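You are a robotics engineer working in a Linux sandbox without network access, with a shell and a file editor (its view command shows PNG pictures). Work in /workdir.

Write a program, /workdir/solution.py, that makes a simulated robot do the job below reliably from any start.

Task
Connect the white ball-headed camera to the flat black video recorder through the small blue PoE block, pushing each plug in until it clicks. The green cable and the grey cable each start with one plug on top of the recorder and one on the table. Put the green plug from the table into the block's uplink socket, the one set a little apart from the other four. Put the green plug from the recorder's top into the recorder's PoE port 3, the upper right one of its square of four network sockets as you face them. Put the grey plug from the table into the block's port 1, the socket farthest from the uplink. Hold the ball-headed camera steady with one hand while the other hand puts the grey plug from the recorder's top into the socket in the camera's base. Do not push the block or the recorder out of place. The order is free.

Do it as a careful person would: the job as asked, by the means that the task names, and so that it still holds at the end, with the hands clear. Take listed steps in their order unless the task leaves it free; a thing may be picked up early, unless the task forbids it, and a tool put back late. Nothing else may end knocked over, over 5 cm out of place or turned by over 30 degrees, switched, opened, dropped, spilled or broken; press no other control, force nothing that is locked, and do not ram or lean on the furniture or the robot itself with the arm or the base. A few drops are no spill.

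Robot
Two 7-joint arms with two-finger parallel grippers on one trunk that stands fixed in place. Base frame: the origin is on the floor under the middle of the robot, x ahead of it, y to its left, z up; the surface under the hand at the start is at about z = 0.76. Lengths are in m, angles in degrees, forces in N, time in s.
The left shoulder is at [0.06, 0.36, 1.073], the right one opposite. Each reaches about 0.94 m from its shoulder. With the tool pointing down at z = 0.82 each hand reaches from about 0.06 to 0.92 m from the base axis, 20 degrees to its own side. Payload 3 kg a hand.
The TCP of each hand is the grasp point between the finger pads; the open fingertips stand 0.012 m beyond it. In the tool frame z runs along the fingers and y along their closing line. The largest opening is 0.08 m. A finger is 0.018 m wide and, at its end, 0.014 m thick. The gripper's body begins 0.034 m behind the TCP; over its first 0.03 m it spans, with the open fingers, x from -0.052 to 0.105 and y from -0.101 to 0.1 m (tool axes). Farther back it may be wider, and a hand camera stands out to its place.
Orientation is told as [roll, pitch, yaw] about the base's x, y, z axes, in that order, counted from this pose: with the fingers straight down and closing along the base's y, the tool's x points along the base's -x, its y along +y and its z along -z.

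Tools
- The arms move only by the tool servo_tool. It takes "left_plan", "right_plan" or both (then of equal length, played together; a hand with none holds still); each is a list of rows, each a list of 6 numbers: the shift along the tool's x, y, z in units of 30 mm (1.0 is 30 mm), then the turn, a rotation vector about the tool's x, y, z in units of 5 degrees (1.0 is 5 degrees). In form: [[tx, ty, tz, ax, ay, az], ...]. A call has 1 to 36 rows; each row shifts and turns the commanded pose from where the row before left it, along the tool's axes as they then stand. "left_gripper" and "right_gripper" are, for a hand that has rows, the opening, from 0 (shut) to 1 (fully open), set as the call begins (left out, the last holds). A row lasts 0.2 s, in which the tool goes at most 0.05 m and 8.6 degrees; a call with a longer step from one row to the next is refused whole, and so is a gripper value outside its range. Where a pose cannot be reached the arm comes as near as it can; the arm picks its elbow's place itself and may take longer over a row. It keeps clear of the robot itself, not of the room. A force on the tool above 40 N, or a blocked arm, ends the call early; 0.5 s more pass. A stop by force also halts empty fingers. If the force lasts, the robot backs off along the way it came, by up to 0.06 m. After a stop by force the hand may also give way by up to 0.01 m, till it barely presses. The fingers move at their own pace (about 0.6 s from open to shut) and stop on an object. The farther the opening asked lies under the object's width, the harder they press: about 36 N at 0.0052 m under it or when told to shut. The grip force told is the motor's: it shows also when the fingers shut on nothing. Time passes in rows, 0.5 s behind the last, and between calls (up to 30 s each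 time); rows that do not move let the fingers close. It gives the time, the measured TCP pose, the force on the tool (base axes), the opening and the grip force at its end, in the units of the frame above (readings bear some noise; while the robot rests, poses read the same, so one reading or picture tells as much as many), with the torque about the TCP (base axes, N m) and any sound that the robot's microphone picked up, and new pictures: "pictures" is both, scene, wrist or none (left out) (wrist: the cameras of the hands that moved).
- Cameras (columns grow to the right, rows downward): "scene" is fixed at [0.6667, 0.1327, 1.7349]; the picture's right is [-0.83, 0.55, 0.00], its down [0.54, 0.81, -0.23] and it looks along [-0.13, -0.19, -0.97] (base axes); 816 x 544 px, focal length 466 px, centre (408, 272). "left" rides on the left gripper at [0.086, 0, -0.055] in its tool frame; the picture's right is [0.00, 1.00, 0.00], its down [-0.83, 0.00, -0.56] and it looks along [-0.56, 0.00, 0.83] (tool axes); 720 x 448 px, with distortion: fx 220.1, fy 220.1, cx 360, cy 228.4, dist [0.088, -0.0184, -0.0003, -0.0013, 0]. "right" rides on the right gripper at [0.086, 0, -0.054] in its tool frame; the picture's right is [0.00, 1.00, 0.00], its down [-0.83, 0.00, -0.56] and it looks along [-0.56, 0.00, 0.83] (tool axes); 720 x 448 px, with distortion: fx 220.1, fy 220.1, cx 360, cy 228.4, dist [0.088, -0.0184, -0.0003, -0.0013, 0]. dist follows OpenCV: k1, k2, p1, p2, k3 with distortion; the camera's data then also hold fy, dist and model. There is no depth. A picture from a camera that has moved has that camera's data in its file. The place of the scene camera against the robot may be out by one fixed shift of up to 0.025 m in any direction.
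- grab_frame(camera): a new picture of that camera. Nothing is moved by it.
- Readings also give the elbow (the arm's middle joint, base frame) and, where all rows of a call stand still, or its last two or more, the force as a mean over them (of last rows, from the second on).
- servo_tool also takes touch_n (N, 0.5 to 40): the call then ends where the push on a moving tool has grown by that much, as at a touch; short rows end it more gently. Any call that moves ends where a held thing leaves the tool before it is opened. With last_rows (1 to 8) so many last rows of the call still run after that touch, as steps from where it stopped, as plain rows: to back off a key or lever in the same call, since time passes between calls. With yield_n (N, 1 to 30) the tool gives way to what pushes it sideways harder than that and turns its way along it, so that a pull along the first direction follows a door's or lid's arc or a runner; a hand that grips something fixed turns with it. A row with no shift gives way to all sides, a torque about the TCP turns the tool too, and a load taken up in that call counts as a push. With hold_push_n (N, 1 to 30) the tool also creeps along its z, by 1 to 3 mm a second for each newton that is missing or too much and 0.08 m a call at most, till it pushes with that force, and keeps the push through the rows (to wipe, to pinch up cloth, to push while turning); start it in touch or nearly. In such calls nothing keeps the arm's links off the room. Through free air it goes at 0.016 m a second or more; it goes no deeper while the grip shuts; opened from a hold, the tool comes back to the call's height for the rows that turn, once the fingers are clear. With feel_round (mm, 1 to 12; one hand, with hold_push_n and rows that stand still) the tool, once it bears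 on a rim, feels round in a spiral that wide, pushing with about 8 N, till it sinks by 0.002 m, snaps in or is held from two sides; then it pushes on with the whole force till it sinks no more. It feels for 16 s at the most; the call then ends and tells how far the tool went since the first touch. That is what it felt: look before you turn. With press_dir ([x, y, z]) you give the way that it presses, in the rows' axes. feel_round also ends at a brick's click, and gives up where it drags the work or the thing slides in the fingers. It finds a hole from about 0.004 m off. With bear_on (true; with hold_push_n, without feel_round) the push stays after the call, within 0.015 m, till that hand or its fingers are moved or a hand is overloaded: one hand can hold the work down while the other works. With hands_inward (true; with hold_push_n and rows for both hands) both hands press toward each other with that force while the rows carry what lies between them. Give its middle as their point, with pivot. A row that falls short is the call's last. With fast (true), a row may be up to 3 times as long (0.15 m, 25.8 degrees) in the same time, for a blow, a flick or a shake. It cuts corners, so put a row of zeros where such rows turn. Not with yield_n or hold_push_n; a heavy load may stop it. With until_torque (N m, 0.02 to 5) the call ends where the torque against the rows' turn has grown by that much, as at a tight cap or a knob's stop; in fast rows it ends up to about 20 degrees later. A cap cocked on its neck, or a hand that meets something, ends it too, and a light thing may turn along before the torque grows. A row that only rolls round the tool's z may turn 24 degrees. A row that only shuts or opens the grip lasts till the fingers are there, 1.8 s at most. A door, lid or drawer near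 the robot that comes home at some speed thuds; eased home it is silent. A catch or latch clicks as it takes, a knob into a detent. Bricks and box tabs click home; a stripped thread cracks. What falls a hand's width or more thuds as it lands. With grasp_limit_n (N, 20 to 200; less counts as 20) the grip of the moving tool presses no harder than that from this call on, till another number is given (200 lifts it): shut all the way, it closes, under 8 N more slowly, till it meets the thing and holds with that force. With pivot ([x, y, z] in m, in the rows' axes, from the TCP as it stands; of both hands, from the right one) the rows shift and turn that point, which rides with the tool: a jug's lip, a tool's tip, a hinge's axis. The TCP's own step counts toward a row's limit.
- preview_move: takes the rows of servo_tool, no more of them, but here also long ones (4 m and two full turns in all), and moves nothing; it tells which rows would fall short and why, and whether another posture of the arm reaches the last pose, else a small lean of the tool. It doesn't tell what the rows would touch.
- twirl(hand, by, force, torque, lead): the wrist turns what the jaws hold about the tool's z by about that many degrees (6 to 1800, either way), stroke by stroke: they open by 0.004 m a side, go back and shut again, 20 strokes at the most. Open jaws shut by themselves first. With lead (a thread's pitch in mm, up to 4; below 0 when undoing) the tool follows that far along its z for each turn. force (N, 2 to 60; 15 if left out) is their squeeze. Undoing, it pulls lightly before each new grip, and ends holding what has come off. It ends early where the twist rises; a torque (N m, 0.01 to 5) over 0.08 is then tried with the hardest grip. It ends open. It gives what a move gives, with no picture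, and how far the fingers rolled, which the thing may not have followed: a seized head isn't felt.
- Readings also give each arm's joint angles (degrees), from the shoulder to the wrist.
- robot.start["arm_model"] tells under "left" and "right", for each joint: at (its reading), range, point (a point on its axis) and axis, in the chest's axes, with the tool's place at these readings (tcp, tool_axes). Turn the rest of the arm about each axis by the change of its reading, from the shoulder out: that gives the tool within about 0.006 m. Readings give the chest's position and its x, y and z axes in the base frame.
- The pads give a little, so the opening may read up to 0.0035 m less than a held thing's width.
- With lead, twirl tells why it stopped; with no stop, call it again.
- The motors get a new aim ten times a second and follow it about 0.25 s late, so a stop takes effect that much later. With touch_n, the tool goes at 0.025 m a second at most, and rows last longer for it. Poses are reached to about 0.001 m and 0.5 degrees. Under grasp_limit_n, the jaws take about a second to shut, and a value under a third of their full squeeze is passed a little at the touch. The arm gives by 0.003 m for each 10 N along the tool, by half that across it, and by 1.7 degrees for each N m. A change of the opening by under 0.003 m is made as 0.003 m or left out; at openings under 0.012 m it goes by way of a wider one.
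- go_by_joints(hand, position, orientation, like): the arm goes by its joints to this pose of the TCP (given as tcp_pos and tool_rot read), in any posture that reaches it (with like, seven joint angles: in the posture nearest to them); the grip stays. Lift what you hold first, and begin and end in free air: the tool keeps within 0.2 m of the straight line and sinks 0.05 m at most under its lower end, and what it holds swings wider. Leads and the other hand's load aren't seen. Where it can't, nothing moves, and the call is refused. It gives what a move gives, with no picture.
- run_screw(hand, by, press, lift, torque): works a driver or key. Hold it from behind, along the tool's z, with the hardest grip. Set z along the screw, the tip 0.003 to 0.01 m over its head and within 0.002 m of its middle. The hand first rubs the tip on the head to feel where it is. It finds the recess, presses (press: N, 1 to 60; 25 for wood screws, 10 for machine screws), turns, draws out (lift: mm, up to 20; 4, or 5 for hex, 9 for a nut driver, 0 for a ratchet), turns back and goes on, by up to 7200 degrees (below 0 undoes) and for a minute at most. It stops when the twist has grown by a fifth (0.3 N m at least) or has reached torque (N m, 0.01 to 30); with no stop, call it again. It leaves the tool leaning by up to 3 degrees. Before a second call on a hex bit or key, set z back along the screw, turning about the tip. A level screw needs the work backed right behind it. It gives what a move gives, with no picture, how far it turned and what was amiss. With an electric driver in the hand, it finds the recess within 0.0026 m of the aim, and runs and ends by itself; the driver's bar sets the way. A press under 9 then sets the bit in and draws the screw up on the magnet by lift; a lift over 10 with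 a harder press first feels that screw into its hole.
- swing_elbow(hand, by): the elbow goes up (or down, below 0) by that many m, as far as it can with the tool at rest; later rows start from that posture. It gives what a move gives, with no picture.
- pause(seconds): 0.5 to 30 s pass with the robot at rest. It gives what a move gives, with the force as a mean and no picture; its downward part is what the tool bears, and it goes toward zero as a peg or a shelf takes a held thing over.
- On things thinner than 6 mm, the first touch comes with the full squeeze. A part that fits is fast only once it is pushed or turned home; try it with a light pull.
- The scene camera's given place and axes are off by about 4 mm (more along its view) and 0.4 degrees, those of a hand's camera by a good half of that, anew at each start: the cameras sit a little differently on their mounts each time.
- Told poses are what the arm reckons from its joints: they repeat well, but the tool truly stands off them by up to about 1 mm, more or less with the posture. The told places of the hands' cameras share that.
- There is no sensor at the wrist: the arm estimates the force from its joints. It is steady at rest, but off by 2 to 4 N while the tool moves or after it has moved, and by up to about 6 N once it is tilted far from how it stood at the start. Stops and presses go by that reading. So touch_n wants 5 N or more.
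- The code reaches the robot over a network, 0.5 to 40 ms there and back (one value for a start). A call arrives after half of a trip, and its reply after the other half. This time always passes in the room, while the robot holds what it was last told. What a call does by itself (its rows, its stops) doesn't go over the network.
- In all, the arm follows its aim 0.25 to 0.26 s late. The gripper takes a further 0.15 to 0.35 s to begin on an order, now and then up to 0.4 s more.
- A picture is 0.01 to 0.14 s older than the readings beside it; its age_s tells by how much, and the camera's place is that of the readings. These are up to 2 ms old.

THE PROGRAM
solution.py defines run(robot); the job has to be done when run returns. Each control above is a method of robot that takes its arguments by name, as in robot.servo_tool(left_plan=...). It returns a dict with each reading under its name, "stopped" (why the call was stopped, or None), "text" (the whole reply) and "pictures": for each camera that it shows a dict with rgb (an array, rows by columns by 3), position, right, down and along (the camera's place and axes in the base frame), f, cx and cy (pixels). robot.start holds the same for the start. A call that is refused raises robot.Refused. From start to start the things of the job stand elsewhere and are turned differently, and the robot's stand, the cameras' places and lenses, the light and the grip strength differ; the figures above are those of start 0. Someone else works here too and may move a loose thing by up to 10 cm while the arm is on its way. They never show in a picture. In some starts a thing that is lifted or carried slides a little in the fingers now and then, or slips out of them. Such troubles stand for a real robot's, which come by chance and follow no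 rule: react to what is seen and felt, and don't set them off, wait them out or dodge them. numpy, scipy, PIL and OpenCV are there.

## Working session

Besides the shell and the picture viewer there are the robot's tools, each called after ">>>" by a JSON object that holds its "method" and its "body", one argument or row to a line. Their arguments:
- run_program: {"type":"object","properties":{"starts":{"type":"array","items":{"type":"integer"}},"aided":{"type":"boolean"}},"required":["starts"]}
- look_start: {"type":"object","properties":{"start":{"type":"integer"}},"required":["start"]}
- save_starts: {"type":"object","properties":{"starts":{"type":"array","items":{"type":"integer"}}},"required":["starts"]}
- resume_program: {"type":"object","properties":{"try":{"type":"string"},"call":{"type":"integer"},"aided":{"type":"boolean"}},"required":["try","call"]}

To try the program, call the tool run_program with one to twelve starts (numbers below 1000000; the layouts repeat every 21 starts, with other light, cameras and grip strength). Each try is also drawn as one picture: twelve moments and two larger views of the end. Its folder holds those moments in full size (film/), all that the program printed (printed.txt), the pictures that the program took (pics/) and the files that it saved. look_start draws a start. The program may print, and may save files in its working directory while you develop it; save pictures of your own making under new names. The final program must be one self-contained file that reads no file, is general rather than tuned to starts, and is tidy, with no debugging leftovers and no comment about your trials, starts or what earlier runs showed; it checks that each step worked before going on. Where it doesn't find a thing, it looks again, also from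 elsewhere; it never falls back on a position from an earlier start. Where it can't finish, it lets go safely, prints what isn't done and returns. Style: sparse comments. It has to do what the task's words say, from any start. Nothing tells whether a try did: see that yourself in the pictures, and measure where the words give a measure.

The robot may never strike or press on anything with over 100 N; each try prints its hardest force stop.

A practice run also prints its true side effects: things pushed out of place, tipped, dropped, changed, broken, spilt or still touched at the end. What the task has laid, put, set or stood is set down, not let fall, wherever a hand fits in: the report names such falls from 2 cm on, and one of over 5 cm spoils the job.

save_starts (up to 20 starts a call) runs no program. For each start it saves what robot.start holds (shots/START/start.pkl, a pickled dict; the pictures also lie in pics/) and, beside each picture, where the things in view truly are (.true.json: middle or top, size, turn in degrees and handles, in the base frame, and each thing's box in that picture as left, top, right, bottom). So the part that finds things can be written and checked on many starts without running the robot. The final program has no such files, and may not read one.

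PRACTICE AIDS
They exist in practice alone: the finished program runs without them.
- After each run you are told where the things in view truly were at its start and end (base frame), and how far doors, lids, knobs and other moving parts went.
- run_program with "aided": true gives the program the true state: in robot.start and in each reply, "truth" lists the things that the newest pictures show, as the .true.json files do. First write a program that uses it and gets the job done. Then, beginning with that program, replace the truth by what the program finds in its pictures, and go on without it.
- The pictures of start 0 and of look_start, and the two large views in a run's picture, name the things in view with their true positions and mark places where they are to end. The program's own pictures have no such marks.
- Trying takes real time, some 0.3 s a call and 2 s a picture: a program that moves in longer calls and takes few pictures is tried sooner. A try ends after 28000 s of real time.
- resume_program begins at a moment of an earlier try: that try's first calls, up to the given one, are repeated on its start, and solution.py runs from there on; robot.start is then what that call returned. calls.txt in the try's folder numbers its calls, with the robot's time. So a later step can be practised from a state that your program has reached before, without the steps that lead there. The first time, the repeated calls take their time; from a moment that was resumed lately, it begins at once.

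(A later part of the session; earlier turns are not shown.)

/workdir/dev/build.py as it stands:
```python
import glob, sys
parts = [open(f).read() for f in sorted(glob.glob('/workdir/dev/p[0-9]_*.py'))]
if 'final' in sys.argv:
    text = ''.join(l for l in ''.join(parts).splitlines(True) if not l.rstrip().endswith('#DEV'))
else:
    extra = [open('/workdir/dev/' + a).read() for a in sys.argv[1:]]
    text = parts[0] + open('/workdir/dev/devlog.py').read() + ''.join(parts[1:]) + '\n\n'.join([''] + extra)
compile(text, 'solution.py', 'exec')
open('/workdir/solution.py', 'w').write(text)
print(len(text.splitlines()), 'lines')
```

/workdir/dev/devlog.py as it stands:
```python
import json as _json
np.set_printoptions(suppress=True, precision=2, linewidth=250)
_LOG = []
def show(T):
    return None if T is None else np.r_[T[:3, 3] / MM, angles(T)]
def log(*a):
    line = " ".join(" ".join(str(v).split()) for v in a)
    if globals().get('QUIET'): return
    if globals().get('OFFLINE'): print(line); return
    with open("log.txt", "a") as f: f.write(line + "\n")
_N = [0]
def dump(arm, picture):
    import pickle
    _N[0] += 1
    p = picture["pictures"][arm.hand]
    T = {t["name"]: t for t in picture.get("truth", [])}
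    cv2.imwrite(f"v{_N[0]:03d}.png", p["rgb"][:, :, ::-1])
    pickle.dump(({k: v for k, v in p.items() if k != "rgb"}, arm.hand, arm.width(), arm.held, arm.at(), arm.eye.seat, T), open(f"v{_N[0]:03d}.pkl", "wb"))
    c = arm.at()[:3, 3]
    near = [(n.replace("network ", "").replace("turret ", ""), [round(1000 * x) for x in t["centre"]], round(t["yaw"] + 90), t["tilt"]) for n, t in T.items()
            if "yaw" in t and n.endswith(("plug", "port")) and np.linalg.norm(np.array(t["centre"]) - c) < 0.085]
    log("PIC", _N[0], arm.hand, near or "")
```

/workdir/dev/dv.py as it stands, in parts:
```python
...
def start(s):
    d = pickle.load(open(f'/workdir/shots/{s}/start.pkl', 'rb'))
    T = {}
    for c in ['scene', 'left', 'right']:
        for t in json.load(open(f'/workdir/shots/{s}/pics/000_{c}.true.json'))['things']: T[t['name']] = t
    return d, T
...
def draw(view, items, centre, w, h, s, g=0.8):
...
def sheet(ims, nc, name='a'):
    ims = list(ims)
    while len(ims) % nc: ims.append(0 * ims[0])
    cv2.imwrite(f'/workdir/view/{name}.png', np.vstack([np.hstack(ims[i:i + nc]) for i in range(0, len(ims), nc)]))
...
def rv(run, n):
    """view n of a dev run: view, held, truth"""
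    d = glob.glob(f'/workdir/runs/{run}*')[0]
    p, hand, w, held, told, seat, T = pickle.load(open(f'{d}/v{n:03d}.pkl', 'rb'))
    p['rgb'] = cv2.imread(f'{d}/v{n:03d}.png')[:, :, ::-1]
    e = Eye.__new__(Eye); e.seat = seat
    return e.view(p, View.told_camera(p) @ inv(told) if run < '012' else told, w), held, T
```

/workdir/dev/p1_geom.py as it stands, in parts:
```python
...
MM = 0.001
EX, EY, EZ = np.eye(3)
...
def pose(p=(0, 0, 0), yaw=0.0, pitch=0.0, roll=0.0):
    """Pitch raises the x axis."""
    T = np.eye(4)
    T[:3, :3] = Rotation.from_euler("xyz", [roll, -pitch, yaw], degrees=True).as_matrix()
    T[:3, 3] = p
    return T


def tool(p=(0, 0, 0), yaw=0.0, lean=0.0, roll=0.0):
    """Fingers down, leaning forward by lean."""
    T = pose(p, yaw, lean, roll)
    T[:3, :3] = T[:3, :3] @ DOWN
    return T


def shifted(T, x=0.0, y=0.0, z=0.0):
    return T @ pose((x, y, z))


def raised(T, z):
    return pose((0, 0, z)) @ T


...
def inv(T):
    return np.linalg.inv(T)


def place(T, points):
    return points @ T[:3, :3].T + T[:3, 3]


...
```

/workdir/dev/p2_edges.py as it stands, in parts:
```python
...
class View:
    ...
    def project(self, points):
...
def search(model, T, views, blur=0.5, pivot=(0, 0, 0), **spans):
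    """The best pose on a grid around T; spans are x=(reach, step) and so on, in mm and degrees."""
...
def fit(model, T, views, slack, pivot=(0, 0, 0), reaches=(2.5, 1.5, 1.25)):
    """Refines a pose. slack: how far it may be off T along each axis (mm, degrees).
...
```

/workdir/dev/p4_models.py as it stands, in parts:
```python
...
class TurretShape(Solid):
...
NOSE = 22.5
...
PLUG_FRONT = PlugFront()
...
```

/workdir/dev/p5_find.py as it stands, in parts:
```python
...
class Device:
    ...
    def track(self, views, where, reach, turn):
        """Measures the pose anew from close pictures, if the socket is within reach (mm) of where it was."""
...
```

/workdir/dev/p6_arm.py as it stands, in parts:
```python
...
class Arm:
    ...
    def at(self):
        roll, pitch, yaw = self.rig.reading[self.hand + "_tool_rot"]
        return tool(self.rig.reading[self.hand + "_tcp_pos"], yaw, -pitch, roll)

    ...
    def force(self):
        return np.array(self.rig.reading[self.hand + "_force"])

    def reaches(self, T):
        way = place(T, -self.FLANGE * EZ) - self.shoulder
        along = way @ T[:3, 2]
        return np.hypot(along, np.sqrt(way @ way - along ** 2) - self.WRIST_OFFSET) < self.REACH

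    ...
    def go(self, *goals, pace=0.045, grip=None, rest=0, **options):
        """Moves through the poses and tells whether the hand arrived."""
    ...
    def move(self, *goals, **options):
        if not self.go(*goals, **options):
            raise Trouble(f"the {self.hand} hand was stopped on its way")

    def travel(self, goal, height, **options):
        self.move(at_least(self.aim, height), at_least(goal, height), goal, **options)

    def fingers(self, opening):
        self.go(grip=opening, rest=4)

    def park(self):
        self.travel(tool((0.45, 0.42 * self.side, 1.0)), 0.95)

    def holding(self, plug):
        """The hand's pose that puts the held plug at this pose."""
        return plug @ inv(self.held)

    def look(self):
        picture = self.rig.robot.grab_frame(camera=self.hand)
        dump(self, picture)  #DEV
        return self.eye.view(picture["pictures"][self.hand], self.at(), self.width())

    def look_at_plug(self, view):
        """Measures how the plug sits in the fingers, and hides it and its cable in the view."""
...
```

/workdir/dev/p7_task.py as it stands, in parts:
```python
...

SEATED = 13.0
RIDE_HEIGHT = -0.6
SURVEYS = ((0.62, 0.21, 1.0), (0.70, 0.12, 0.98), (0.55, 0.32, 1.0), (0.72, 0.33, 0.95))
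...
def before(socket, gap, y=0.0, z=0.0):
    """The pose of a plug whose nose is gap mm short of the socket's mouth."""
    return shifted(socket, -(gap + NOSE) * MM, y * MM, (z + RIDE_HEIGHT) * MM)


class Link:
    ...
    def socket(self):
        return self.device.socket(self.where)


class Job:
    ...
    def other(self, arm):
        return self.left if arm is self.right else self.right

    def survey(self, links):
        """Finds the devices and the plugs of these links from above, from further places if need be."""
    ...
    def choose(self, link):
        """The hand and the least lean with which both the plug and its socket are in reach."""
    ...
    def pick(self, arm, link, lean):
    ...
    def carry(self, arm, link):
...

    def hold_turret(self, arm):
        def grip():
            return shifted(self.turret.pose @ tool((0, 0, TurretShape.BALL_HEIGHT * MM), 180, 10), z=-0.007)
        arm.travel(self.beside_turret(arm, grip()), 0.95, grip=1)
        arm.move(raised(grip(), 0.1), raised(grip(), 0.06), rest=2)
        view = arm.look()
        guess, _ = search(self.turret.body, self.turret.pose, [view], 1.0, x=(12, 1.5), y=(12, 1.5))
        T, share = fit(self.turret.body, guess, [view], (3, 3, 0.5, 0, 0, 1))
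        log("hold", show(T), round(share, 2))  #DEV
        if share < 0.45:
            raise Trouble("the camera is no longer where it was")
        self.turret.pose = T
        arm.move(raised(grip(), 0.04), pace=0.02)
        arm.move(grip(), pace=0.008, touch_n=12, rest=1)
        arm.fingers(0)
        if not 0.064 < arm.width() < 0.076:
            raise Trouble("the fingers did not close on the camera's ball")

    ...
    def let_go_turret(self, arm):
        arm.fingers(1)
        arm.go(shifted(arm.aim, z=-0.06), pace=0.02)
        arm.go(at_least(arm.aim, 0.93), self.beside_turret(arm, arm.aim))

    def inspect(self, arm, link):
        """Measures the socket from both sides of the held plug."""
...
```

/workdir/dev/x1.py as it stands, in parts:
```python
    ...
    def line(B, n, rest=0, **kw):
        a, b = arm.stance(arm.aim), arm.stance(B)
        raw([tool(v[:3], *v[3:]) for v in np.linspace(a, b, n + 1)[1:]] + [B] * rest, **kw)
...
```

```bash
cd /workdir
python3 - <<'EOF'
import re
s=open('dev/p7_task.py').read()
s=s.replace("SEATED = 13.0\nRIDE_HEIGHT = -0.6","SEATED = 15.0\nRIDE_HEIGHT = -1.7")
old=s[s.index("    def hold_turret"):s.index("        arm.travel(self.beside_turret")]
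new='''    def hold_turret(self, arm):
        def grip(lean=None):
            ball = self.turret.pose @ tool((0, 0, TurretShape.BALL_HEIGHT * MM), 180, most if lean is None else lean)
            return shifted(ball, x=0.004, z=-0.007)
        most = next((lean for lean in range(20, 6, -2) if arm.reaches(raised(grip(lean), 0.1)) and arm.reaches(grip(lean))), 6)
        log("holder lean", most)  #DEV
'''
s=s.replace(old,new)
open('dev/p7_task.py','w').write(s)
EOF
cat > dev/x3.py <<'EOF'
def nose(arm, socket):
    return place(inv(socket) @ arm.at() @ arm.held, NOSE * MM * EX) / MM

def follow(link, view):
    d = link.device
    g, _ = search(d.face, d.pose, [view], 0.5, link.where, x=(6, 1), y=(2, 0.5), yaw=(3, 1))
    T, share = fit(d.face, g, [view], (2, 1, 0.15, 0, 0, 1.5), link.where)
    return T, share

def run(robot):
    global QUIET
    job = Job(robot); rng = np.random.default_rng(int(robot.start['left_tcp_pos'][0] * 1e4))
    job.survey(job.links)
    for link in job.links[2], job.links[0], job.links[1], job.links[3]:
        arm, lean = job.choose(link); job.other(arm).park()
        log('connect', link.words, arm.hand, lean)
        job.pick(arm, link, lean); job.carry(arm, link)
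        if link.device is job.turret: job.hold_turret(job.other(arm))
        def prepare():
            views = job.inspect(arm, link)
            arm.move(arm.holding(before(link.socket(), 14)), pace=0.01, rest=2)
            views.append(arm.look()); arm.look_at_plug(views[-1]); link.device.track(views, link.where, 2, 0)
        prepare()
        S = link.socket()
        if link.device is not job.block:
            for k in range(30):
                y, z = (rng.uniform(-2.2, 2.2), rng.uniform(-.3, .3)) if k % 2 else (rng.uniform(-.2, .2), rng.uniform(-2.2, 2))
                QUIET = True
                arm.go(arm.holding(before(S, 1, y, z)), pace=0.01, rest=1); a = nose(arm, S); f0 = arm.force()
                arm.go(arm.holding(before(S, -6.5, y, z)), pace=0.005, rest=2); b = nose(arm, S); f = S[:3, :3].T @ (arm.force() - f0)
                arm.go(arm.holding(before(S, 1, y, z)), pace=0.01)
                QUIET = False
                log('PROBE', link.device.name, round(y, 2), round(z + RIDE_HEIGHT, 2), b, f)
                if k % 10 == 9:
                    prepare(); S = link.socket()
        ride = rng.choice([0.3, -0.2, -0.7]) if link.device is job.block else 0
        log('RIDE', ride + RIDE_HEIGHT)
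        for attempt in range(3):
            arm.go(arm.holding(before(S, 3, 0, ride)), pace=0.01, rest=1); f0 = arm.force()
            c = job.rig.clicks
            for depth in (8, 12, 15, 17, 19, 21):
                arm.go(arm.holding(before(S, -depth, 0, ride)), pace=0.004, rest=2)
                v = arm.look(); T, share = follow(link, v)
                if link.device is job.block: link.device.pose = T
                f = S[:3, :3].T @ (arm.force() - f0)
                arm.go(rest=1)
                log('DEPTH', depth, nose(arm, S), 'moved', show(inv(S) @ T @ pose(np.array(link.where) * MM)), round(share, 2), 'F', f, job.rig.clicks - c)
                if job.rig.clicks > c or depth == 8 and nose(arm, link.socket())[0] < 5 or f[0] < -9: break
            if job.rig.clicks > c: break
            arm.go(arm.holding(before(S, 15)), pace=0.005, touch_n=8); prepare(); S = link.socket()
        arm.held = None; arm.fingers(0.3)
        if link.device is job.turret: job.let_go_turret(job.other(arm))
        arm.go(raised(arm.aim, 0.05), pace=0.02, rest=2); arm.look()
    for arm in job.arms: arm.park()
EOF
python3 dev/build.py x3.py
```

```text
991 lines
```

>>> {"method": "run_program", "body": {
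  "starts": [14,17,0,9],
  "aided": true
}}

```text
start 14: the program ran to its end; ended at 464 s after 364 calls; force stops 0; side effects: none; picture: runs/013_start14/film.png
truly, at the start (base frame, m): second green network plug middle [0.72, 0.18, 0.765], turned -90.0 degrees; poe block uplink port middle [0.843, 0.209, 0.774], turned -90.0 degrees; first green network plug middle [0.692, -0.306, 0.813], turned -55.0 degrees; second grey network plug middle [0.69, 0.29, 0.765], turned -90.0 degrees; first poe block port middle [0.843, 0.299, 0.774], turned -90.0 degrees; turret camera middle [0.61, 0.02, 0.776], turned -90.0 degrees; first grey network plug middle [0.67, -0.18, 0.812], turned -90.0 degrees; turret camera network port middle [0.566, 0.02, 0.771], turned -90.0 degrees; recorder poe adapter lead middle [0.541, 0.367, 0.765]; first grey network plug latch middle [0.683, -0.18, 0.816], turned to -0.0 degrees (shut 0.0, open 8.0); camera adapter lead middle [0.59, 0.373, 0.771]; first green network plug latch middle [0.702, -0.298, 0.818], turned to -0.0 degrees (shut 0.0, open 8.0); turret camera head middle [0.617, 0.02, 0.817], turned to -0.0 degrees (shut 0.0, open 60.0); recorder poe power plug middle [0.5, 0.41, 0.765], turned 180.0 degrees; second grey network plug latch middle [0.704, 0.29, 0.77], turned to -0.0 degrees (shut 0.0, open 8.0); camera power plug middle [0.67, 0.39, 0.765], turned 180.0 degrees
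truly, at the end (base frame, m): second green network plug middle [0.834, 0.214, 0.773], turned -103.0 degrees; first green network plug middle [0.611, -0.254, 0.79], turned -55.0 degrees; third poe port middle [0.625, -0.244, 0.791], turned -55.0 degrees; second grey network plug middle [0.827, 0.302, 0.765], turned -111.0 degrees; first poe block port middle [0.871, 0.298, 0.774], turned -103.0 degrees; turret camera middle [0.61, 0.02, 0.776], turned -91.0 degrees; first grey network plug middle [0.548, 0.021, 0.77], turned -91.0 degrees; turret camera network port middle [0.566, 0.02, 0.771], turned -91.0 degrees; recorder poe power plug middle [0.5, 0.41, 0.765], turned 180.0 degrees; recorder poe adapter middle [0.58, 0.524, 0.809], turned -90.0 degrees; recorder poe adapter lead middle [0.541, 0.367, 0.765]; camera adapter lead middle [0.59, 0.373, 0.771]; camera power plug middle [0.67, 0.39, 0.765], turned 180.0 degrees; second left outlet switch middle [0.676, 0.54, 0.801], turned to 12.0 degrees (shut -12.0, open 12.0); camera adapter middle [0.72, 0.528, 0.805], turned -90.0 degrees; alarm input terminal block middle [0.743, -0.443, 0.791], turned -55.0 degrees
truly, parts that move: first grey network plug latch turns from 0 (shut) to 8 (open) degrees: -0 at the start, -0 to 1.6 on the way, -0 at the end; first green network plug latch turns from 0 (shut) to 8 (open) degrees: -0 at the start, -0 to -0 on the way, -0 at the end; turret camera head turns from 0 (shut) to 60 (open) degrees: -0 at the start, -0.1 to 1.1 on the way, 0.7 at the end; second grey network plug latch turns from 0 (shut) to 8 (open) degrees: -0 at the start, -0 to -0 on the way, -0 at the end; second green network plug latch turns from 0 (shut) to 8 (open) degrees: -0 at the start,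 -0 to -0 on the way, -0 at the end; first blue network plug latch turns from 0 (shut) to 8 (open) degrees: -0 at the start, -0 to -0 on the way, -0 at the end; first left outlet switch turns from -12 (shut) to 12 (open) degrees: 12 at the start, 12 to 12 on the way, 12 at the end; recorder power switch turns from -12 (shut) to 12 (open) degrees: -12 at the start, -12 to -12 on the way, -12 at the end

start 17: the program ran to its end; ended at 464 s after 375 calls; force stops 0; side effects: none; picture: runs/013_start17/film.png
truly, at the start (base frame, m): second green network plug middle [0.72, 0.18, 0.765], turned -90.0 degrees; poe block uplink port middle [0.843, 0.209, 0.774], turned -90.0 degrees; first green network plug middle [0.692, -0.306, 0.813], turned -55.0 degrees; third poe port middle [0.625, -0.244, 0.791], turned -55.0 degrees; second grey network plug middle [0.69, 0.29, 0.765], turned -90.0 degrees; first poe block port middle [0.843, 0.299, 0.774], turned -90.0 degrees; turret camera middle [0.61, 0.02, 0.776], turned -90.0 degrees; first grey network plug middle [0.67, -0.18, 0.812], turned -90.0 degrees; turret camera network port middle [0.566, 0.02, 0.771], turned -90.0 degrees; first green network plug latch middle [0.702, -0.298, 0.818], turned to -0.0 degrees (shut 0.0, open 8.0); first grey network plug latch middle [0.683, -0.18, 0.816], turned to -0.0 degrees (shut 0.0, open 8.0); green network cable middle [0.759, -0.128, 0.79]; alarm input terminal block middle [0.743, -0.443, 0.791], turned -55.0 degrees; video recorder middle [0.804, -0.276, 0.783], turned -55.0 degrees; recorder poe adapter lead middle [0.541, 0.367, 0.765]; alarm output terminal block middle [0.743, -0.443, 0.777], turned -55.0 degrees
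truly, at the end (base frame, m): second green network plug middle [0.836, 0.212, 0.773], turned -95.0 degrees; poe block uplink port middle [0.854, 0.21, 0.774], turned -95.0 degrees; first green network plug middle [0.611, -0.254, 0.79], turned -55.0 degrees; third poe port middle [0.625, -0.244, 0.791], turned -55.0 degrees; second grey network plug middle [0.816, 0.295, 0.765], turned -109.0 degrees; first poe block port middle [0.862, 0.3, 0.774], turned -95.0 degrees; turret camera middle [0.61, 0.02, 0.776], turned -92.0 degrees; first grey network plug middle [0.548, 0.023, 0.77], turned -92.0 degrees; recorder poe power plug middle [0.5, 0.41, 0.765], turned 180.0 degrees; first left outlet switch middle [0.536, 0.54, 0.801], turned to 12.0 degrees (shut -12.0, open 12.0); recorder poe adapter middle [0.58, 0.524, 0.809], turned -90.0 degrees; recorder poe adapter lead middle [0.541, 0.367, 0.765]; camera adapter lead middle [0.59, 0.373, 0.771]; camera power plug middle [0.67, 0.39, 0.765], turned 180.0 degrees; second left outlet switch middle [0.676, 0.54, 0.801], turned to 12.0 degrees (shut -12.0, open 12.0); camera adapter middle [0.72, 0.528, 0.805], turned -90.0 degrees
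truly, parts that move: first green network plug latch turns from 0 (shut) to 8 (open) degrees: -0 at the start, -0 to -0 on the way, -0 at the end; first grey network plug latch turns from 0 (shut) to 8 (open) degrees: -0 at the start, -0 to 3.2 on the way, -0 at the end; second green network plug latch turns from 0 (shut) to 8 (open) degrees: -0 at the start, -0 to 0.6 on the way, -0 at the end; second grey network plug latch turns from 0 (shut) to 8 (open) degrees: -0 at the start, -0 to -0 on the way, -0 at the end; turret camera head turns from 0 (shut) to 60 (open) degrees: -0 at the start, -0.9 to 2.8 on the way, 2.4 at the end; first left outlet switch turns from -12 (shut) to 12 (open) degrees: 12 at the start, 12 to 12 on the way, 12 at the end; recorder power switch turns from -12 (shut) to 12 (open) degrees: -12 at the start, -12 to -12 on the way, -12 at the end; first blue network plug latch turns from 0 (shut) to 8 (open) degrees: -0 at the start, -0 to -0 on the way, -0 at the end

start 0: the program ran to its end; ended at 562 s after 457 calls; force stops 0; side effects: none; picture: runs/013_start0/film.png
truly, at the start (base frame, m): second green network plug middle [0.72, 0.13, 0.765], turned -90.0 degrees; poe block uplink port middle [0.843, 0.159, 0.774], turned -90.0 degrees; first green network plug middle [0.692, -0.356, 0.813], turned -55.0 degrees; third poe port middle [0.625, -0.294, 0.791], turned -55.0 degrees; second grey network plug middle [0.69, 0.24, 0.765], turned -90.0 degrees; first poe block port middle [0.843, 0.249, 0.774], turned -90.0 degrees; turret camera middle [0.616, -0.022, 0.776], turned -85.0 degrees; first grey network plug middle [0.67, -0.23, 0.812], turned -90.0 degrees; turret camera network port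 middle [0.572, -0.025, 0.771], turned -85.0 degrees; first grey network plug latch middle [0.684, -0.23, 0.816], turned to -0.0 degrees (shut 0.0, open 8.0); first green network plug latch middle [0.702, -0.348, 0.819], turned to -0.0 degrees (shut 0.0, open 8.0); grey network cable middle [0.56, -0.193, 0.772]; camera adapter lead middle [0.584, 0.321, 0.771]; recorder poe adapter lead middle [0.541, 0.318, 0.765]; green network cable middle [0.762, -0.18, 0.789]; recorder poe adapter middle [0.58, 0.474, 0.809], turned -90.0 degrees
truly, at the end (base frame, m): second green network plug middle [0.818, 0.145, 0.765], turned -93.0 degrees; poe block uplink port middle [0.873, 0.162, 0.774], turned -91.0 degrees; first green network plug middle [0.59, -0.318, 0.769], turned -49.0 degrees; third poe port middle [0.621, -0.31, 0.791], turned -53.0 degrees; second grey network plug middle [0.831, 0.246, 0.765], turned -99.0 degrees; first poe block port middle [0.875, 0.252, 0.774], turned -91.0 degrees; turret camera middle [0.616, -0.022, 0.776], turned -86.0 degrees; first grey network plug middle [0.538, -0.021, 0.767], turned -81.0 degrees; turret camera network port middle [0.572, -0.025, 0.771], turned -86.0 degrees; first left outlet switch middle [0.536, 0.49, 0.801], turned to 12.0 degrees (shut -12.0, open 12.0); recorder poe adapter middle [0.58, 0.474, 0.809], turned -90.0 degrees; recorder poe power plug middle [0.5, 0.36, 0.765], turned 180.0 degrees; recorder poe adapter lead middle [0.541, 0.318, 0.765]; camera adapter lead middle [0.584, 0.321, 0.771]; first green network plug latch middle [0.597, -0.308, 0.775], turned to -0.0 degrees (shut 0.0, open 8.0); camera power plug middle [0.67, 0.34, 0.765], turned 180.0 degrees
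truly, parts that move: first grey network plug latch turns from 0 (shut) to 8 (open) degrees: -0 at the start, -0 to -0 on the way, -0 at the end; first green network plug latch turns from 0 (shut) to 8 (open) degrees: -0 at the start, -0 to 0.4 on the way, -0 at the end; second grey network plug latch turns from 0 (shut) to 8 (open) degrees: -0 at the start, -0 to -0 on the way, -0 at the end; second green network plug latch turns from 0 (shut) to 8 (open) degrees: -0 at the start, -0 to -0 on the way, -0 at the end; turret camera head turns from 0 (shut) to 60 (open) degrees: -0 at the start, -0.5 to 0.5 on the way, 0.3 at the end; first left outlet switch turns from -12 (shut) to 12 (open) degrees: 12 at the start, 12 to 12 on the way, 12 at the end; recorder power switch turns from -12 (shut) to 12 (open) degrees: -12 at the start, -12 to -12 on the way, -12 at the end; second left outlet switch turns from -12 (shut) to 12 (open) degrees: 12 at the start, 12 to 12 on the way, 12 at the end

start 9: the program ran to its end; ended at 485 s after 390 calls; force stops 0; side effects: none; picture: runs/013_start9/film.png
truly, at the start (base frame, m): second green network plug middle [0.77, 0.18, 0.765], turned -90.0 degrees; poe block uplink port middle [0.893, 0.209, 0.774], turned -90.0 degrees; first green network plug middle [0.742, -0.306, 0.813], turned -55.0 degrees; second grey network plug middle [0.74, 0.29, 0.765], turned -90.0 degrees; first poe block port middle [0.893, 0.299, 0.774], turned -90.0 degrees; turret camera middle [0.66, 0.02, 0.776], turned -90.0 degrees; first grey network plug middle [0.72, -0.18, 0.812], turned -90.0 degrees; turret camera network port middle [0.616, 0.02, 0.771], turned -90.0 degrees; recorder poe adapter lead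 middle [0.591, 0.367, 0.765]; camera adapter lead middle [0.64, 0.373, 0.771]; turret camera head middle [0.667, 0.02, 0.817], turned to -0.0 degrees (shut 0.0, open 60.0); recorder poe power plug middle [0.55, 0.41, 0.765], turned 180.0 degrees; first grey network plug latch middle [0.733, -0.18, 0.816], turned to -0.0 degrees (shut 0.0, open 8.0); camera power plug middle [0.72, 0.39, 0.765], turned 180.0 degrees; grey network cable middle [0.67, 0.0, 0.768]; recorder poe adapter middle [0.63, 0.524, 0.809], turned -90.0 degrees
truly, at the end (base frame, m): second green network plug middle [0.869, 0.197, 0.765], turned -94.0 degrees; poe block uplink port middle [0.925, 0.209, 0.774], turned -92.0 degrees; first green network plug middle [0.661, -0.254, 0.79], turned -55.0 degrees; third poe port middle [0.675, -0.244, 0.791], turned -55.0 degrees; second grey network plug middle [0.881, 0.291, 0.765], turned -109.0 degrees; first poe block port middle [0.928, 0.299, 0.774], turned -92.0 degrees; turret camera middle [0.66, 0.02, 0.776], turned -90.0 degrees; first grey network plug middle [0.598, 0.021, 0.77], turned -90.0 degrees; turret camera network port middle [0.616, 0.021, 0.771], turned -90.0 degrees; recorder poe power plug middle [0.55, 0.41, 0.765], turned 180.0 degrees; first left outlet switch middle [0.586, 0.54, 0.801], turned to 12.0 degrees (shut -12.0, open 12.0); recorder poe adapter middle [0.63, 0.524, 0.809], turned -90.0 degrees; recorder poe adapter lead middle [0.591, 0.367, 0.765]; camera adapter lead middle [0.64, 0.373, 0.771]; camera power plug middle [0.72, 0.39, 0.765], turned 180.0 degrees; second left outlet switch middle [0.726, 0.54, 0.801], turned to 12.0 degrees (shut -12.0, open 12.0)
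truly, parts that move: turret camera head turns from 0 (shut) to 60 (open) degrees: -0 at the start, -0.8 to 0.6 on the way, 0.4 at the end; first grey network plug latch turns from 0 (shut) to 8 (open) degrees: -0 at the start, -0 to 1.6 on the way, -0 at the end; first green network plug latch turns from 0 (shut) to 8 (open) degrees: -0 at the start, -0 to 2.6 on the way, -0 at the end; second grey network plug latch turns from 0 (shut) to 8 (open) degrees: -0 at the start, -0 to -0 on the way, -0 at the end; second green network plug latch turns from 0 (shut) to 8 (open) degrees: -0 at the start, -0 to -0 on the way, -0 at the end; first left outlet switch turns from -12 (shut) to 12 (open) degrees: 12 at the start, 12 to 12 on the way, 12 at the end; recorder power switch turns from -12 (shut) to 12 (open) degrees: -12 at the start, -12 to -12 on the way, -12 at the end; first blue network plug latch turns from 0 (shut) to 8 (open) degrees: -0 at the start, -0 to -0 on the way, -0 at the end
```

```bash
cd /workdir; for s in 14 17 0 9; do echo == $s; grep -E "^(connect|DEPTH|RIDE|holder)" runs/013_start$s/log.txt | sed 's/ -\?0\. / /g; s/ -\?0\. / /g' | cut -c1-130 | awk '/^DEPTH/ && ($2==12||$2==17) && $NF==0 {next} {print}' | head -48; done
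cat > dev/t_probe.py <<'EOF'
import re,glob,sys,numpy as np,cv2
run=sys.argv[1]
ims=[]
for dev in ('recorder','camera'):
  row=[]
  for d in sorted(glob.glob(f'/workdir/runs/{run}*')):
    im=np.full((360,360,3),255,np.uint8); s=60
    for k in range(-3,4):
        cv2.line(im,(180+k*s,0),(180+k*s,360),(220,220,220)); cv2.line(im,(0,180+k*s),(360,180+k*s),(220,220,220))
    cv2.putText(im,d[-7:]+dev+' (centre z=-2)',(5,15),0,.45,(0,0,0))
    for l in open(d+'/log.txt'):
        if l.startswith('PROBE '+dev):
            v=[float(x) for x in re.findall(r'-?\d+\.?\d*',l)]
            y,z,bx,by,bz,fx,fy,fz=v
            col=(0,160,0) if bx>5.6 else (0,0,255)
            p=lambda y,z:(int(180+y*s),int(180-(z+2)*s))
            cv2.line(im,p(y,z),p(by,bz),col); cv2.circle(im,p(y,z),4,col,-1)
    row.append(im)
  ims.append(np.hstack(row))
cv2.imwrite('/workdir/view/a.png',np.vstack(ims))
EOF
python3 dev/t_probe.py 013
```

```text
== 14
connect the green plug from the recorder in its port 3 right 14
RIDE -1.7
DEPTH 8 [ 8.5 0.44 -1.99] moved [ 0.26 0.41 0.1 -0.17 ] 0.63 F [-0.94 0.05 0.8 ] 0
DEPTH 15 [15.53 0.34 -1.54] moved [ 0.16 0.42 0.1 -0.15 ] 0.63 F [-0.71 -0.84 1.9 ] 1
connect the green plug from the table in the block's uplink left 14
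RIDE -2.4
DEPTH 8 [ 8.77 -0.39 -1.42] moved [ 1.95 -0.26 -0.03 0.79 ] 0.88 F [ 0.3 -0.5 -1.1] 0
DEPTH 15 [15.75 -0.37 -1.16] moved [ 1.13 -0.38 -0.3 -0.18 ] 0.88 F [ 1.2 -1.6 0.1] 1
connect the grey plug from the table in the block's port 1 left 14
RIDE -2.4
DEPTH 8 [ 7.79 -0.97 -2.05] moved [ 7.95 1.05 0.24 -3.84 ] 0.72 F [-0.8 2.2 0.1] 0
DEPTH 8 [ 8.15 -0.58 -1.74] moved [ 8.72 1.2 0.05 -4.03 ] 0.74 F [-0.71 -1.16 -0.6 ] 0
DEPTH 8 [ 8.33 -0.3 -2.13] moved [ 7.78 1.52 0.1 -3.6 ] 0.74 F [-0.64 -1.81 0.2 ] 0
connect the grey plug from the recorder in the camera right 20
holder lean 20
RIDE -1.7
DEPTH 8 [ 7.62 0.07 -1.72] moved [ 1.34 -0.39 0.14 0.25 ] 0.5 F [0.8 0.21 0.4 ] 0
DEPTH 15 [13.38 0.65 -0.82] moved [-0. 0.38 -0.02 -0.24 ] 0.75 F [-2.77 -2.64 3.3 ] 1
== 17
connect the green plug from the recorder in its port 3 right 14
RIDE -1.7
DEPTH 8 [ 8.07 0.43 -2.05] moved [ 0.38 0.54 -0.02 -0.22 ] 0.55 F [-0.68 0.6 -1.3 ] 0
DEPTH 15 [16.08 0.38 -1.26] moved [ 0.06 0.47 0.05 -0.28 ] 0.63 F [ 0.56 -0.76 1.2 ] 1
connect the green plug from the table in the block's uplink left 14
RIDE -1.9
DEPTH 8 [ 7.42 0.33 -2.1 ] moved [ 6.51 -1.7 0.06 3.06 ] 0.85 F [-3.31 1.49 ] 0
DEPTH 8 [ 7.29 0.17 -1.34] moved [ 1.14 -0.29 -0.01 0.66 ] 0.86 F [-0.07 0.6 -0.8 ] 0
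DEPTH 15 [14.78 -0.22 -1.13] moved [ 0.98 -0.43 0.07 0.34 ] 0.9 F [-3.14 -0.74 2.3 ] 1
connect the grey plug from the table in the block's port 1 left 14
RIDE -1.9
DEPTH 8 [ 7.74 0.28 -1.05] moved [ 3.09 0.61 0.12 -1.47 ] 0.72 F [ 0.86 -0.66 1.9 ] 0
DEPTH 8 [ 7.68 -0.35 -2.22] moved [ 7.37 1.5 0.05 -3.73 ] 0.7 F [-2.14 1.69 0.4 ] 0
DEPTH 8 [ 7.57 0.72 -1.75] moved [ 6.63 1.49 0.09 -3.01 ] 0.71 F [-1.28 -1.03 -1.9 ] 0
connect the grey plug from the recorder in the camera right 20
holder lean 20
RIDE -1.7
DEPTH 8 [ 8.37 0.11 -1.21] moved [ 7.14 0.04 -0.04 1.94 ] 0.5 F [-0.62 -1.93 1.7 ] 0
DEPTH 15 [14.08 0.4 -1.16] moved [ 1.2 0.36 0.1 -0.28 ] 0.67 F [-4.01 0.23 -0.29] 1
== 0
connect the green plug from the recorder in its port 3 right 14
RIDE -1.7
DEPTH 8 [ 7.67 -0.04 -1.2 ] moved [-0.18 -2.08 0.02 0.12 ] 0.47 F [-0.53 1.34 0.8 ] 0
DEPTH 15 [14.24 -0.01 -0.5 ] moved [ 0.16 0.42 0.11 0.2 ] 0.43 F [-5.39 2.77 3.99] 0
DEPTH 19 [15.07 -0.16 -0.95] moved [-0.26 0.15 0.16 ] 0.55 F [-11.89 3.76 6.48] 0
DEPTH 8 [ 4.8 -0.13 -3.56] moved [ 0.23 0.21 0.06 0.64 ] 0.51 F [-10.53 1.38 3.49] 0
DEPTH 8 [ 5.28 -0.17 -3.34] moved [0.37 0.63 0.02 0.33 ] 0.59 F [-9.91 2.48 3.08] 0
connect the green plug from the table in the block's uplink left 14
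RIDE -1.4
DEPTH 8 [ 7.62 -0.32 -2. ] moved [ 8.61 -0.79 0.18 3.96 ] 0.85 F [-1.81 -0.98 -1.6 ] 0
DEPTH 8 [ 7.85 0.74 -1.99] moved [ 7.02 -1.44 -0.22 3.08 ] 0.85 F [-1.69 1.72 -0.5 ] 0
DEPTH 8 [ 7.45 0.97 -2.02] moved [ 7.07 -0.74 -0.12 2.95 ] 0.85 F [-3.09 0.3 -0.1 ] 0
connect the grey plug from the table in the block's port 1 left 14
RIDE -2.4
DEPTH 8 [ 6.98 0.53 -3.25] moved [ 8.23 1.13 0.03 -3.51 ] 0.9 F [-2.63 -0.57 ] 0
DEPTH 8 [ 7.25 0.6 -3.2 ] moved [ 8.49 1.19 -0.06 -3.98 ] 0.88 F [-3.56 0.58 -0.3 ] 0
DEPTH 8 [ 7.23 0.49 -3.12] moved [ 8.32 1. 0.05 -3.71 ] 0.88 F [-2.07 0.79 -0.9 ] 0
connect the grey plug from the recorder in the camera right 20
holder lean 20
RIDE -1.7
DEPTH 8 [ 5.37 1.42 -3.44] moved [ 5.84 1. 0.06 -0.17 ] 0.42 F [-8.77 -0.34 2.18] 0
DEPTH 8 [ 5.24 0.75 -3.27] moved [2.84 0.73 0.15 0.48 ] 0.33 F [-6.99 -1.81 3.19] 0
DEPTH 8 [ 5.02 0.74 -3.26] moved [ 2.66 0.47 0.12 -0.11 ] 0.33 F [-5.4 0.25 1.19] 0
DEPTH 15 [ 9.64 1.38 -3.36] moved [ 6.33 1.38 0.94 ] 0.25 F [-11.6 -0.65 2.58] 0
== 9
connect the green plug from the recorder in its port 3 right 14
RIDE -1.7
DEPTH 8 [ 5.07 0.19 -2.63] moved [ 0.59 0.47 0.08 0.13 ] 0.55 F [-7.54 0.43 0.38] 0
DEPTH 15 [15.76 0.39 -3.21] moved [ 0.69 0.6 0.1 -0.05 ] 0.55 F [-0.76 1.52 -3.6 ] 0
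DEPTH 17 [17.38 0.62 -2.76] moved [ 0.41 0.25 0.09 0.11 ] 0.63 F [-1.73 1.35 -3.8 ] 1
connect the green plug from the table in the block's uplink left 14
RIDE -2.4
DEPTH 8 [ 7.75 0.23 -2.19] moved [ 7.43 -1.88 -0.21 3.38 ] 0.85 F [-1.5 -0.6 1.3] 0
DEPTH 8 [ 7.89 0.2 -2.19] moved [ 8.49 -2.17 0.02 3.91 ] 0.85 F [-0.97 -1.04 0.6 ] 0
DEPTH 8 [ 7.62 0.01 -2.3 ] moved [ 8.14 -1.9 0.21 3.75 ] 0.85 F [-1.91 0.05 -0.6 ] 0
connect the grey plug from the table in the block's port 1 left 14
RIDE -2.4
DEPTH 8 [ 7.23 0.32 -2.1 ] moved [ 8.94 1.02 0.21 -3.99 ] 0.86 F [-1.98 0.29 -0.8 ] 0
DEPTH 8 [ 8. -0.13 -1.98] moved [ 8.99 1.1 0.27 -3.92 ] 0.86 F [-0.94 -0.29 -0.1 ] 0
DEPTH 8 [ 6.87 0.04 -1.75] moved [ 9.17 1.5 0.12 -4.15 ] 0.86 F [-0.37 0.72 -0.9 ] 0
connect the grey plug from the recorder in the camera right 20
holder lean 20
RIDE -1.7
DEPTH 8 [ 7.96 0.79 -1.81] moved [ 3.71 1.28 0.05 -3.52 ] 0.33 F [-0.4 1. -0.5] 0
DEPTH 15 [15.6 0.16 -2.18] moved [-0.28 0.05 -0.07 0.14 ] 0.58 F [-1.1 0.1 -1.5] 1
```

View /workdir/view/a.png

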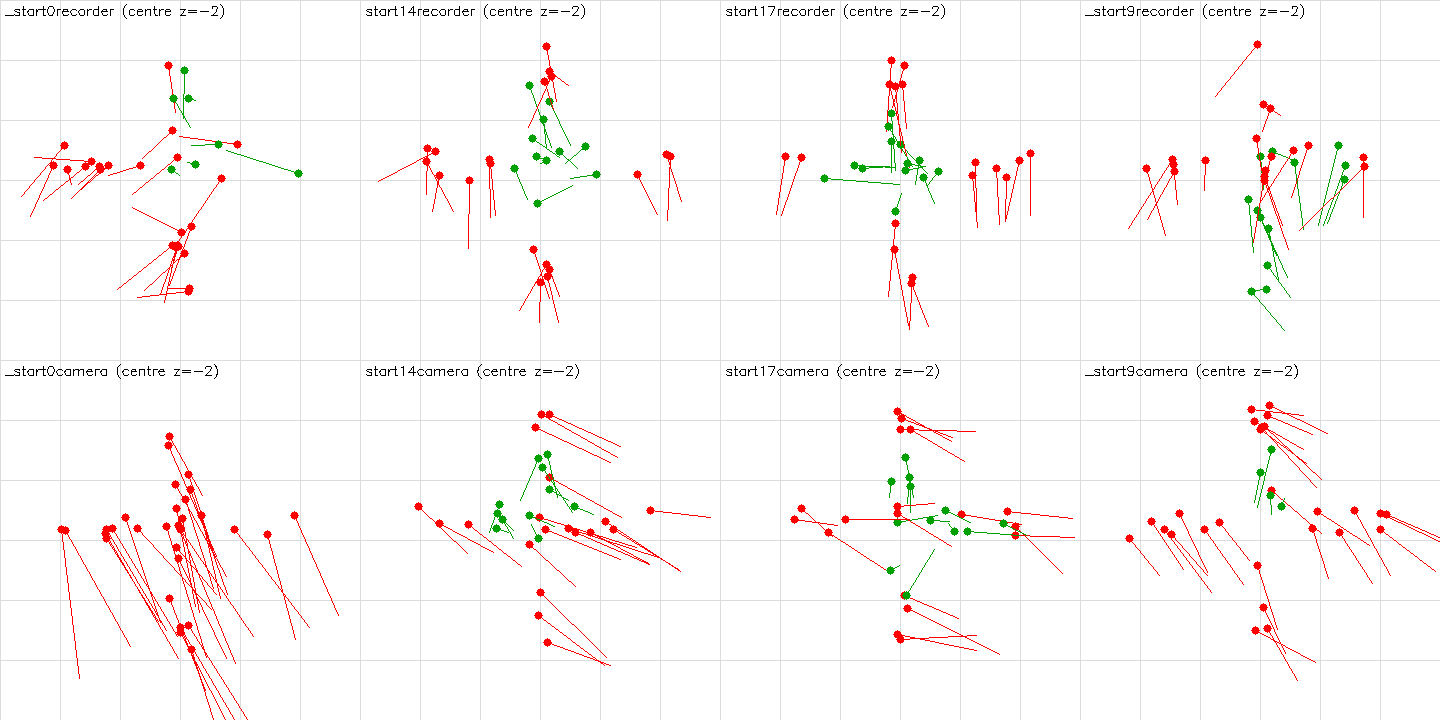

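```bash
cd /workdir; grep -v PROBE runs/013_start0/log.txt | cut -c1-210 | sed -n '14,75p'
```

```text
plug grey [706.13 510.95 765. -92.82 -0. -0. ] 0.55
plug grey [ 571.79 -287.5 764.97 37.68 0. 0. ] 0.62
plug grey [589.71 -95.03 764.92 90.81 0. 0. ] 0.53
plug grey [539.36 564.8 764.98 -1.34 0. 0. ] 0.52
plug grey [705.75 528.24 764.99 97.01 -0. -0. ] 0.56
plug green [ 682.72 -412.76 765. -138.58 0. 0. ] 0.67
plug grey [603.15 562.64 764.99 87.64 0. -0. ] 0.58
plug green [ 679.06 -451.61 765.07 126.82 -0. 0. ] 0.54
plug grey [ 670.18 -231.26 811.94 0.26 -0. 0. ] 0.83
plug green [ 691.98 -357.32 812.02 34.27 0. -0. ] 0.82
plug green [ 728.25 -430.59 812.01 -145.65 -0. -0. ] 0.65
plug green [ 878.05 -212.03 812.24 66.62 -0. 0. ] 0.66
go left 14.1 [ 450. 420. 1000. 0. -0. 0.] err [-0.4 -0.3 0.3] 0.3 F [ 1.8 -1.1 1. ] 0.08    
connect the green plug from the recorder in its port 3 right 14
go right 17.8 [ 686.08 -361.34 872.64 34.27 14. -0. ] err [-0.38 0.04 0.16] 0.2 F [ 0.9 0.5 -1.7] 0.0401    
PIC 3 right [('first green plug', [692, -356, 813], 35, 94)]
pick [ 694.22 -355.05 812.2 34.79 0. -0. ] 0.77 green
go right 19.1 [ 688.36 -359.13 836.82 34.79 14. -0. ] err [-0.16 0.13 -0.32] 0.2 F [-0.4 -0.3 0. ] 0.0319    
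go right 20.9 [ 688.36 -359.13 822.82 34.79 14. -0. ] err [ 0.14 -0.27 -0.12] 0.2 F [ 0.2 0.6 -0.2] 0.0319    
go right 22.6 [ 688.32 -359.12 822.84 34.77 14.01 -0. ] err [ 0.08 -0.28 -0.14] 0.2 F [ 0.2 0.4 -0.1] 0.0123    
PIC 4 right [('first green plug', [692, -356, 813], 35, 94)]
held [-0.01 0.02 1.08 0.01 0.75 -0. ] nose [-0.01 0.02 1.37] 0.49 0.7 1.0
go right 25.4 [ 570.3 -332.78 835.27 34.89 13.25 -0. ] err [ 0.3 -0.22 -0.37] 0.3 F [ 0. 0.2 -0.4] 0.0123    
go right 26.9 [ 591.17 -348.71 835.27 34.89 13.25 -0. ] err [ 0.53 -0.19 -0.47] 0.3 F [-1.9 -0.5 -2.7] 0.0123    
PIC 5 right [('first green plug', [595, -346, 825], 35, 93), ('third poe port', [625, -294, 791], 35, 90)]
held [-0.01 0.02 0.02 0.02 0.02 -0. ] nose [-0.01 0.03 0.02] 0.72 0.72 1.0
go right 28.8 [ 562.59 -307.71 835.25 34.88 13.23 -0. ] err [ 0.11 -0.29 -0.15] 0.3 F [ 1.1 -1.1 -0.3] 0.0123    
PIC 6 right [('first green plug', [566, -305, 825], 35, 94), ('third poe port', [625, -294, 791], 35, 90)]
held [-0.02 -0.02 0.01 0.01 -0.05 -0. ] nose [-0.02 -0.01 -0.01] 0.72 0.73 1.0
track recorder [ 618.48 -300.07 791.55 34.8 -0.12 0.04] 0.92 2
go right 31.6 [ 582.8 -324.89 799.55 34.75 13.16 0.04] err [-0.1 -0.71 -0.25] 0.4 F [-0.4 1. -0.9] 0.0123    
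PIC 7 right [('first green plug', [586, -322, 789], 35, 94), ('third poe port', [625, -294, 791], 35, 90)]
held [-0.01 0.03 0.06 0.03 0.2 -0. ] nose [-0.01 0.04 0.13] 0.78 0.79 1.0
track recorder [ 618.6 -299.96 791.42 34.79 -0.16 0.05] 0.9 3
go right 67.9 [ 590.78 -349.83 837.42 34.71 12.93 0.05] err [-0.38 -0.37 -0.22] 0.1 F [ 0.8 0.7 -1.8] 0.0122    
PIC 8 right [('first green plug', [594, -346, 826], 35, 97), ('third poe port', [625, -294, 791], 35, 90)]
held [-0.01 -0.09 0.05 -0.02 0.29 0. ] nose [-0.01 -0.1 0.16] 0.72 0.72 1.0
go right 69.9 [ 562.25 -308.66 837.45 34.73 12.64 0.05] err [-0.05 -0.54 -0.25] 0.4 F [ 0.8 -0.8 -1.5] 0.0122    
PIC 9 right [('first green plug', [566, -305, 826], 35, 97), ('third poe port', [625, -294, 791], 35, 90)]
held [-0.01 0.01 0.01 0. 0.05 0. ] nose [-0.01 0.01 0.03] 0.72 0.72 1.0
track recorder [ 619.06 -299.53 790.94 34.52 -0.07 0.06] 0.92 2
go right 72.7 [ 583.34 -324.08 798.86 34.46 12.67 0.06] err [ 0.16 -0.62 -0.06] 0.3 F [-0.5 0.9 -0.8] 0.0122    
PIC 10 right [('first green plug', [588, -320, 786], 35, 99), ('third poe port', [625, -294, 791], 35, 90)]
held [-0.01 0.04 0.09 0.01 0.5 -0. ] nose [-0.01 0.04 0.28] 0.78 0.78 0.88
track recorder [ 618.65 -299.89 791.31 34.6 -0.03 0.02] 0.87 3
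go right 108.9 [ 590.68 -349.59 837.16 34.53 12.22 0.02] err [ 0.12 -0.61 -0.06] 0.1 F [-0.1 0.4 -2.6] 0.0122    
PIC 11 right [('first green plug', [596, -346, 825], 35, 98), ('third poe port', [625, -294, 791], 35, 90)]
held [-0.02 -0.01 0.02 0. -0.03 -0. ] nose [-0.02 -0. 0.01] 0.69 0.7 1.0
go right 110.7 [ 562.3 -308.42 837.15 34.53 12.25 0.02] err [-0.3 0.02 -0.25] 0.1 F [ 1.1 -1.7 -1. ] 0.0122    
PIC 12 right [('first green plug', [567, -304, 824], 35, 98), ('third poe port', [625, -294, 791], 35, 90)]
held [-0.02 -0.02 -0.03 -0. -0.22 -0. ] nose [-0.02 -0.02 -0.12] 0.7 0.72 1.0
track recorder [ 619.04 -299.4 790.95 34.86 -0.16 -0.03] 0.9 2
go right 113.5 [ 583.54 -324.11 798.88 34.81 12.34 -0.03] err [0.46 0.11 0.22] 0.2 F [-0.2 0.1 -0.7] 0.0122    
PIC 13 right [('first green plug', [589, -320, 786], 35, 98), ('third poe port', [625, -294, 791], 35, 90)]
held [-0.01 0.05 0.03 0.01 0.19 -0. ] nose [-0.01 0.05 0.11] 0.78 0.78 0.88
track recorder [ 618.33 -300.12 791.65 34.75 -0.05 0. ] 0.85 3
go right 149.9 [ 590.54 -349.86 837.5 34.68 12.26 0. ] err [ 0.26 -0.74 0.3 ] 0.1 F [ 0.5 2. -2.9] 0.0122    
PIC 14 right [('first green plug', [596, -346, 825], 35, 99), ('third poe port', [625, -294, 791], 35, 90)]
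held [-0.01 -0.05 -0. -0.01 -0.03 0. ] nose [-0.01 -0.06 -0.01] 0.7 0.7 1.0
go right 151.9 [ 562.02 -308.73 837.5 34.69 12.29 0. ] err [ 0.08 -0.47 0.1 ] 0.1 F [ 0.7 -0.5 -1.7] 0.0122    
PIC 15 right [('first green plug', [567, -305, 825], 35, 99), ('third poe port', [625, -294, 791], 35, 90)]
held [-0.01 -0.04 -0.03 -0.01 -0.13 0. ] nose [-0.01 -0.04 -0.08] 0.71 0.71 1.0
```

```bash
cd /workdir; cat > dev/t_a.py <<'EOF'
exec(open('/workdir/dev/dv.py').read())
ims=[]
for n in (4,7,10,13,16,17,18,19):
    v,held,T=rv('013_start0',n)
    P=v.hand@held
    t=T['first green network plug']
    rel=place(inv(P),np.array(t['centre']))/MM
    print(n,rel,t['tilt'],show(P),{k:t[k] for k in t if k in('size','yaw')})
    c=v.project(place(P,np.array([0.008,0,0.003])))
    ims.append(draw(v,[],c,56,56,6.4)); 
    ims.append(draw(v,[(PLUG_FRONT,P,(0,0,255))],c,56,56,6.4))
sheet(ims,4)
print(t)
EOF
python3 dev/t_a.py
```

```text
4 [-2.23  0.77  0.93] 94 [ 694.27 -355.38  812.07   34.58   -0.1    -0.1 ] {'size': [0.013, 0.01, 0.045], 'yaw': -55.0}
7 [-2.16  1.06 -0.66] 94 [ 588.38 -321.63  789.66   35.09   -0.28   -0.19] {'size': [0.013, 0.01, 0.045], 'yaw': -55.0}
10 [-0.4   1.33 -3.2 ] 99 [ 589.1  -320.86  789.2    34.64   -0.35    0.  ] {'size': [0.013, 0.01, 0.045], 'yaw': -55.0}
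13 [-0.31  0.44 -3.55] 98 [ 589.52 -320.17  789.55   34.68   -0.3     0.1 ] {'size': [0.013, 0.01, 0.045], 'yaw': -55.0}
16 [ 0.17  0.78 -2.96] 99 [ 589.32 -320.73  789.96   34.67   -0.28    0.1 ] {'size': [0.013, 0.01, 0.045], 'yaw': -55.0}
17 [-0.33  0.37 -3.3 ] 99 [ 606.49 -308.12  790.29   34.68   -0.08    0.1 ] {'size': [0.013, 0.01, 0.045], 'yaw': -55.0}
18 [-0.19  0.4  -2.8 ] 99 [ 609.39 -306.22  790.79   34.68   -0.08    0.1 ] {'size': [0.013, 0.01, 0.045], 'yaw': -55.0}
19 [ 0.3   0.7  -2.87] 98 [ 611.16 -304.74  790.87   34.68   -0.28    0.1 ] {'size': [0.013, 0.01, 0.045], 'yaw': -55.0}
{'name': 'first green network plug', 'centre': [0.611, -0.304, 0.788], 'size': [0.013, 0.01, 0.045], 'yaw': -55.0, 'tilt': 98, 'foot_top_z': [0.78, 0.796]}
```

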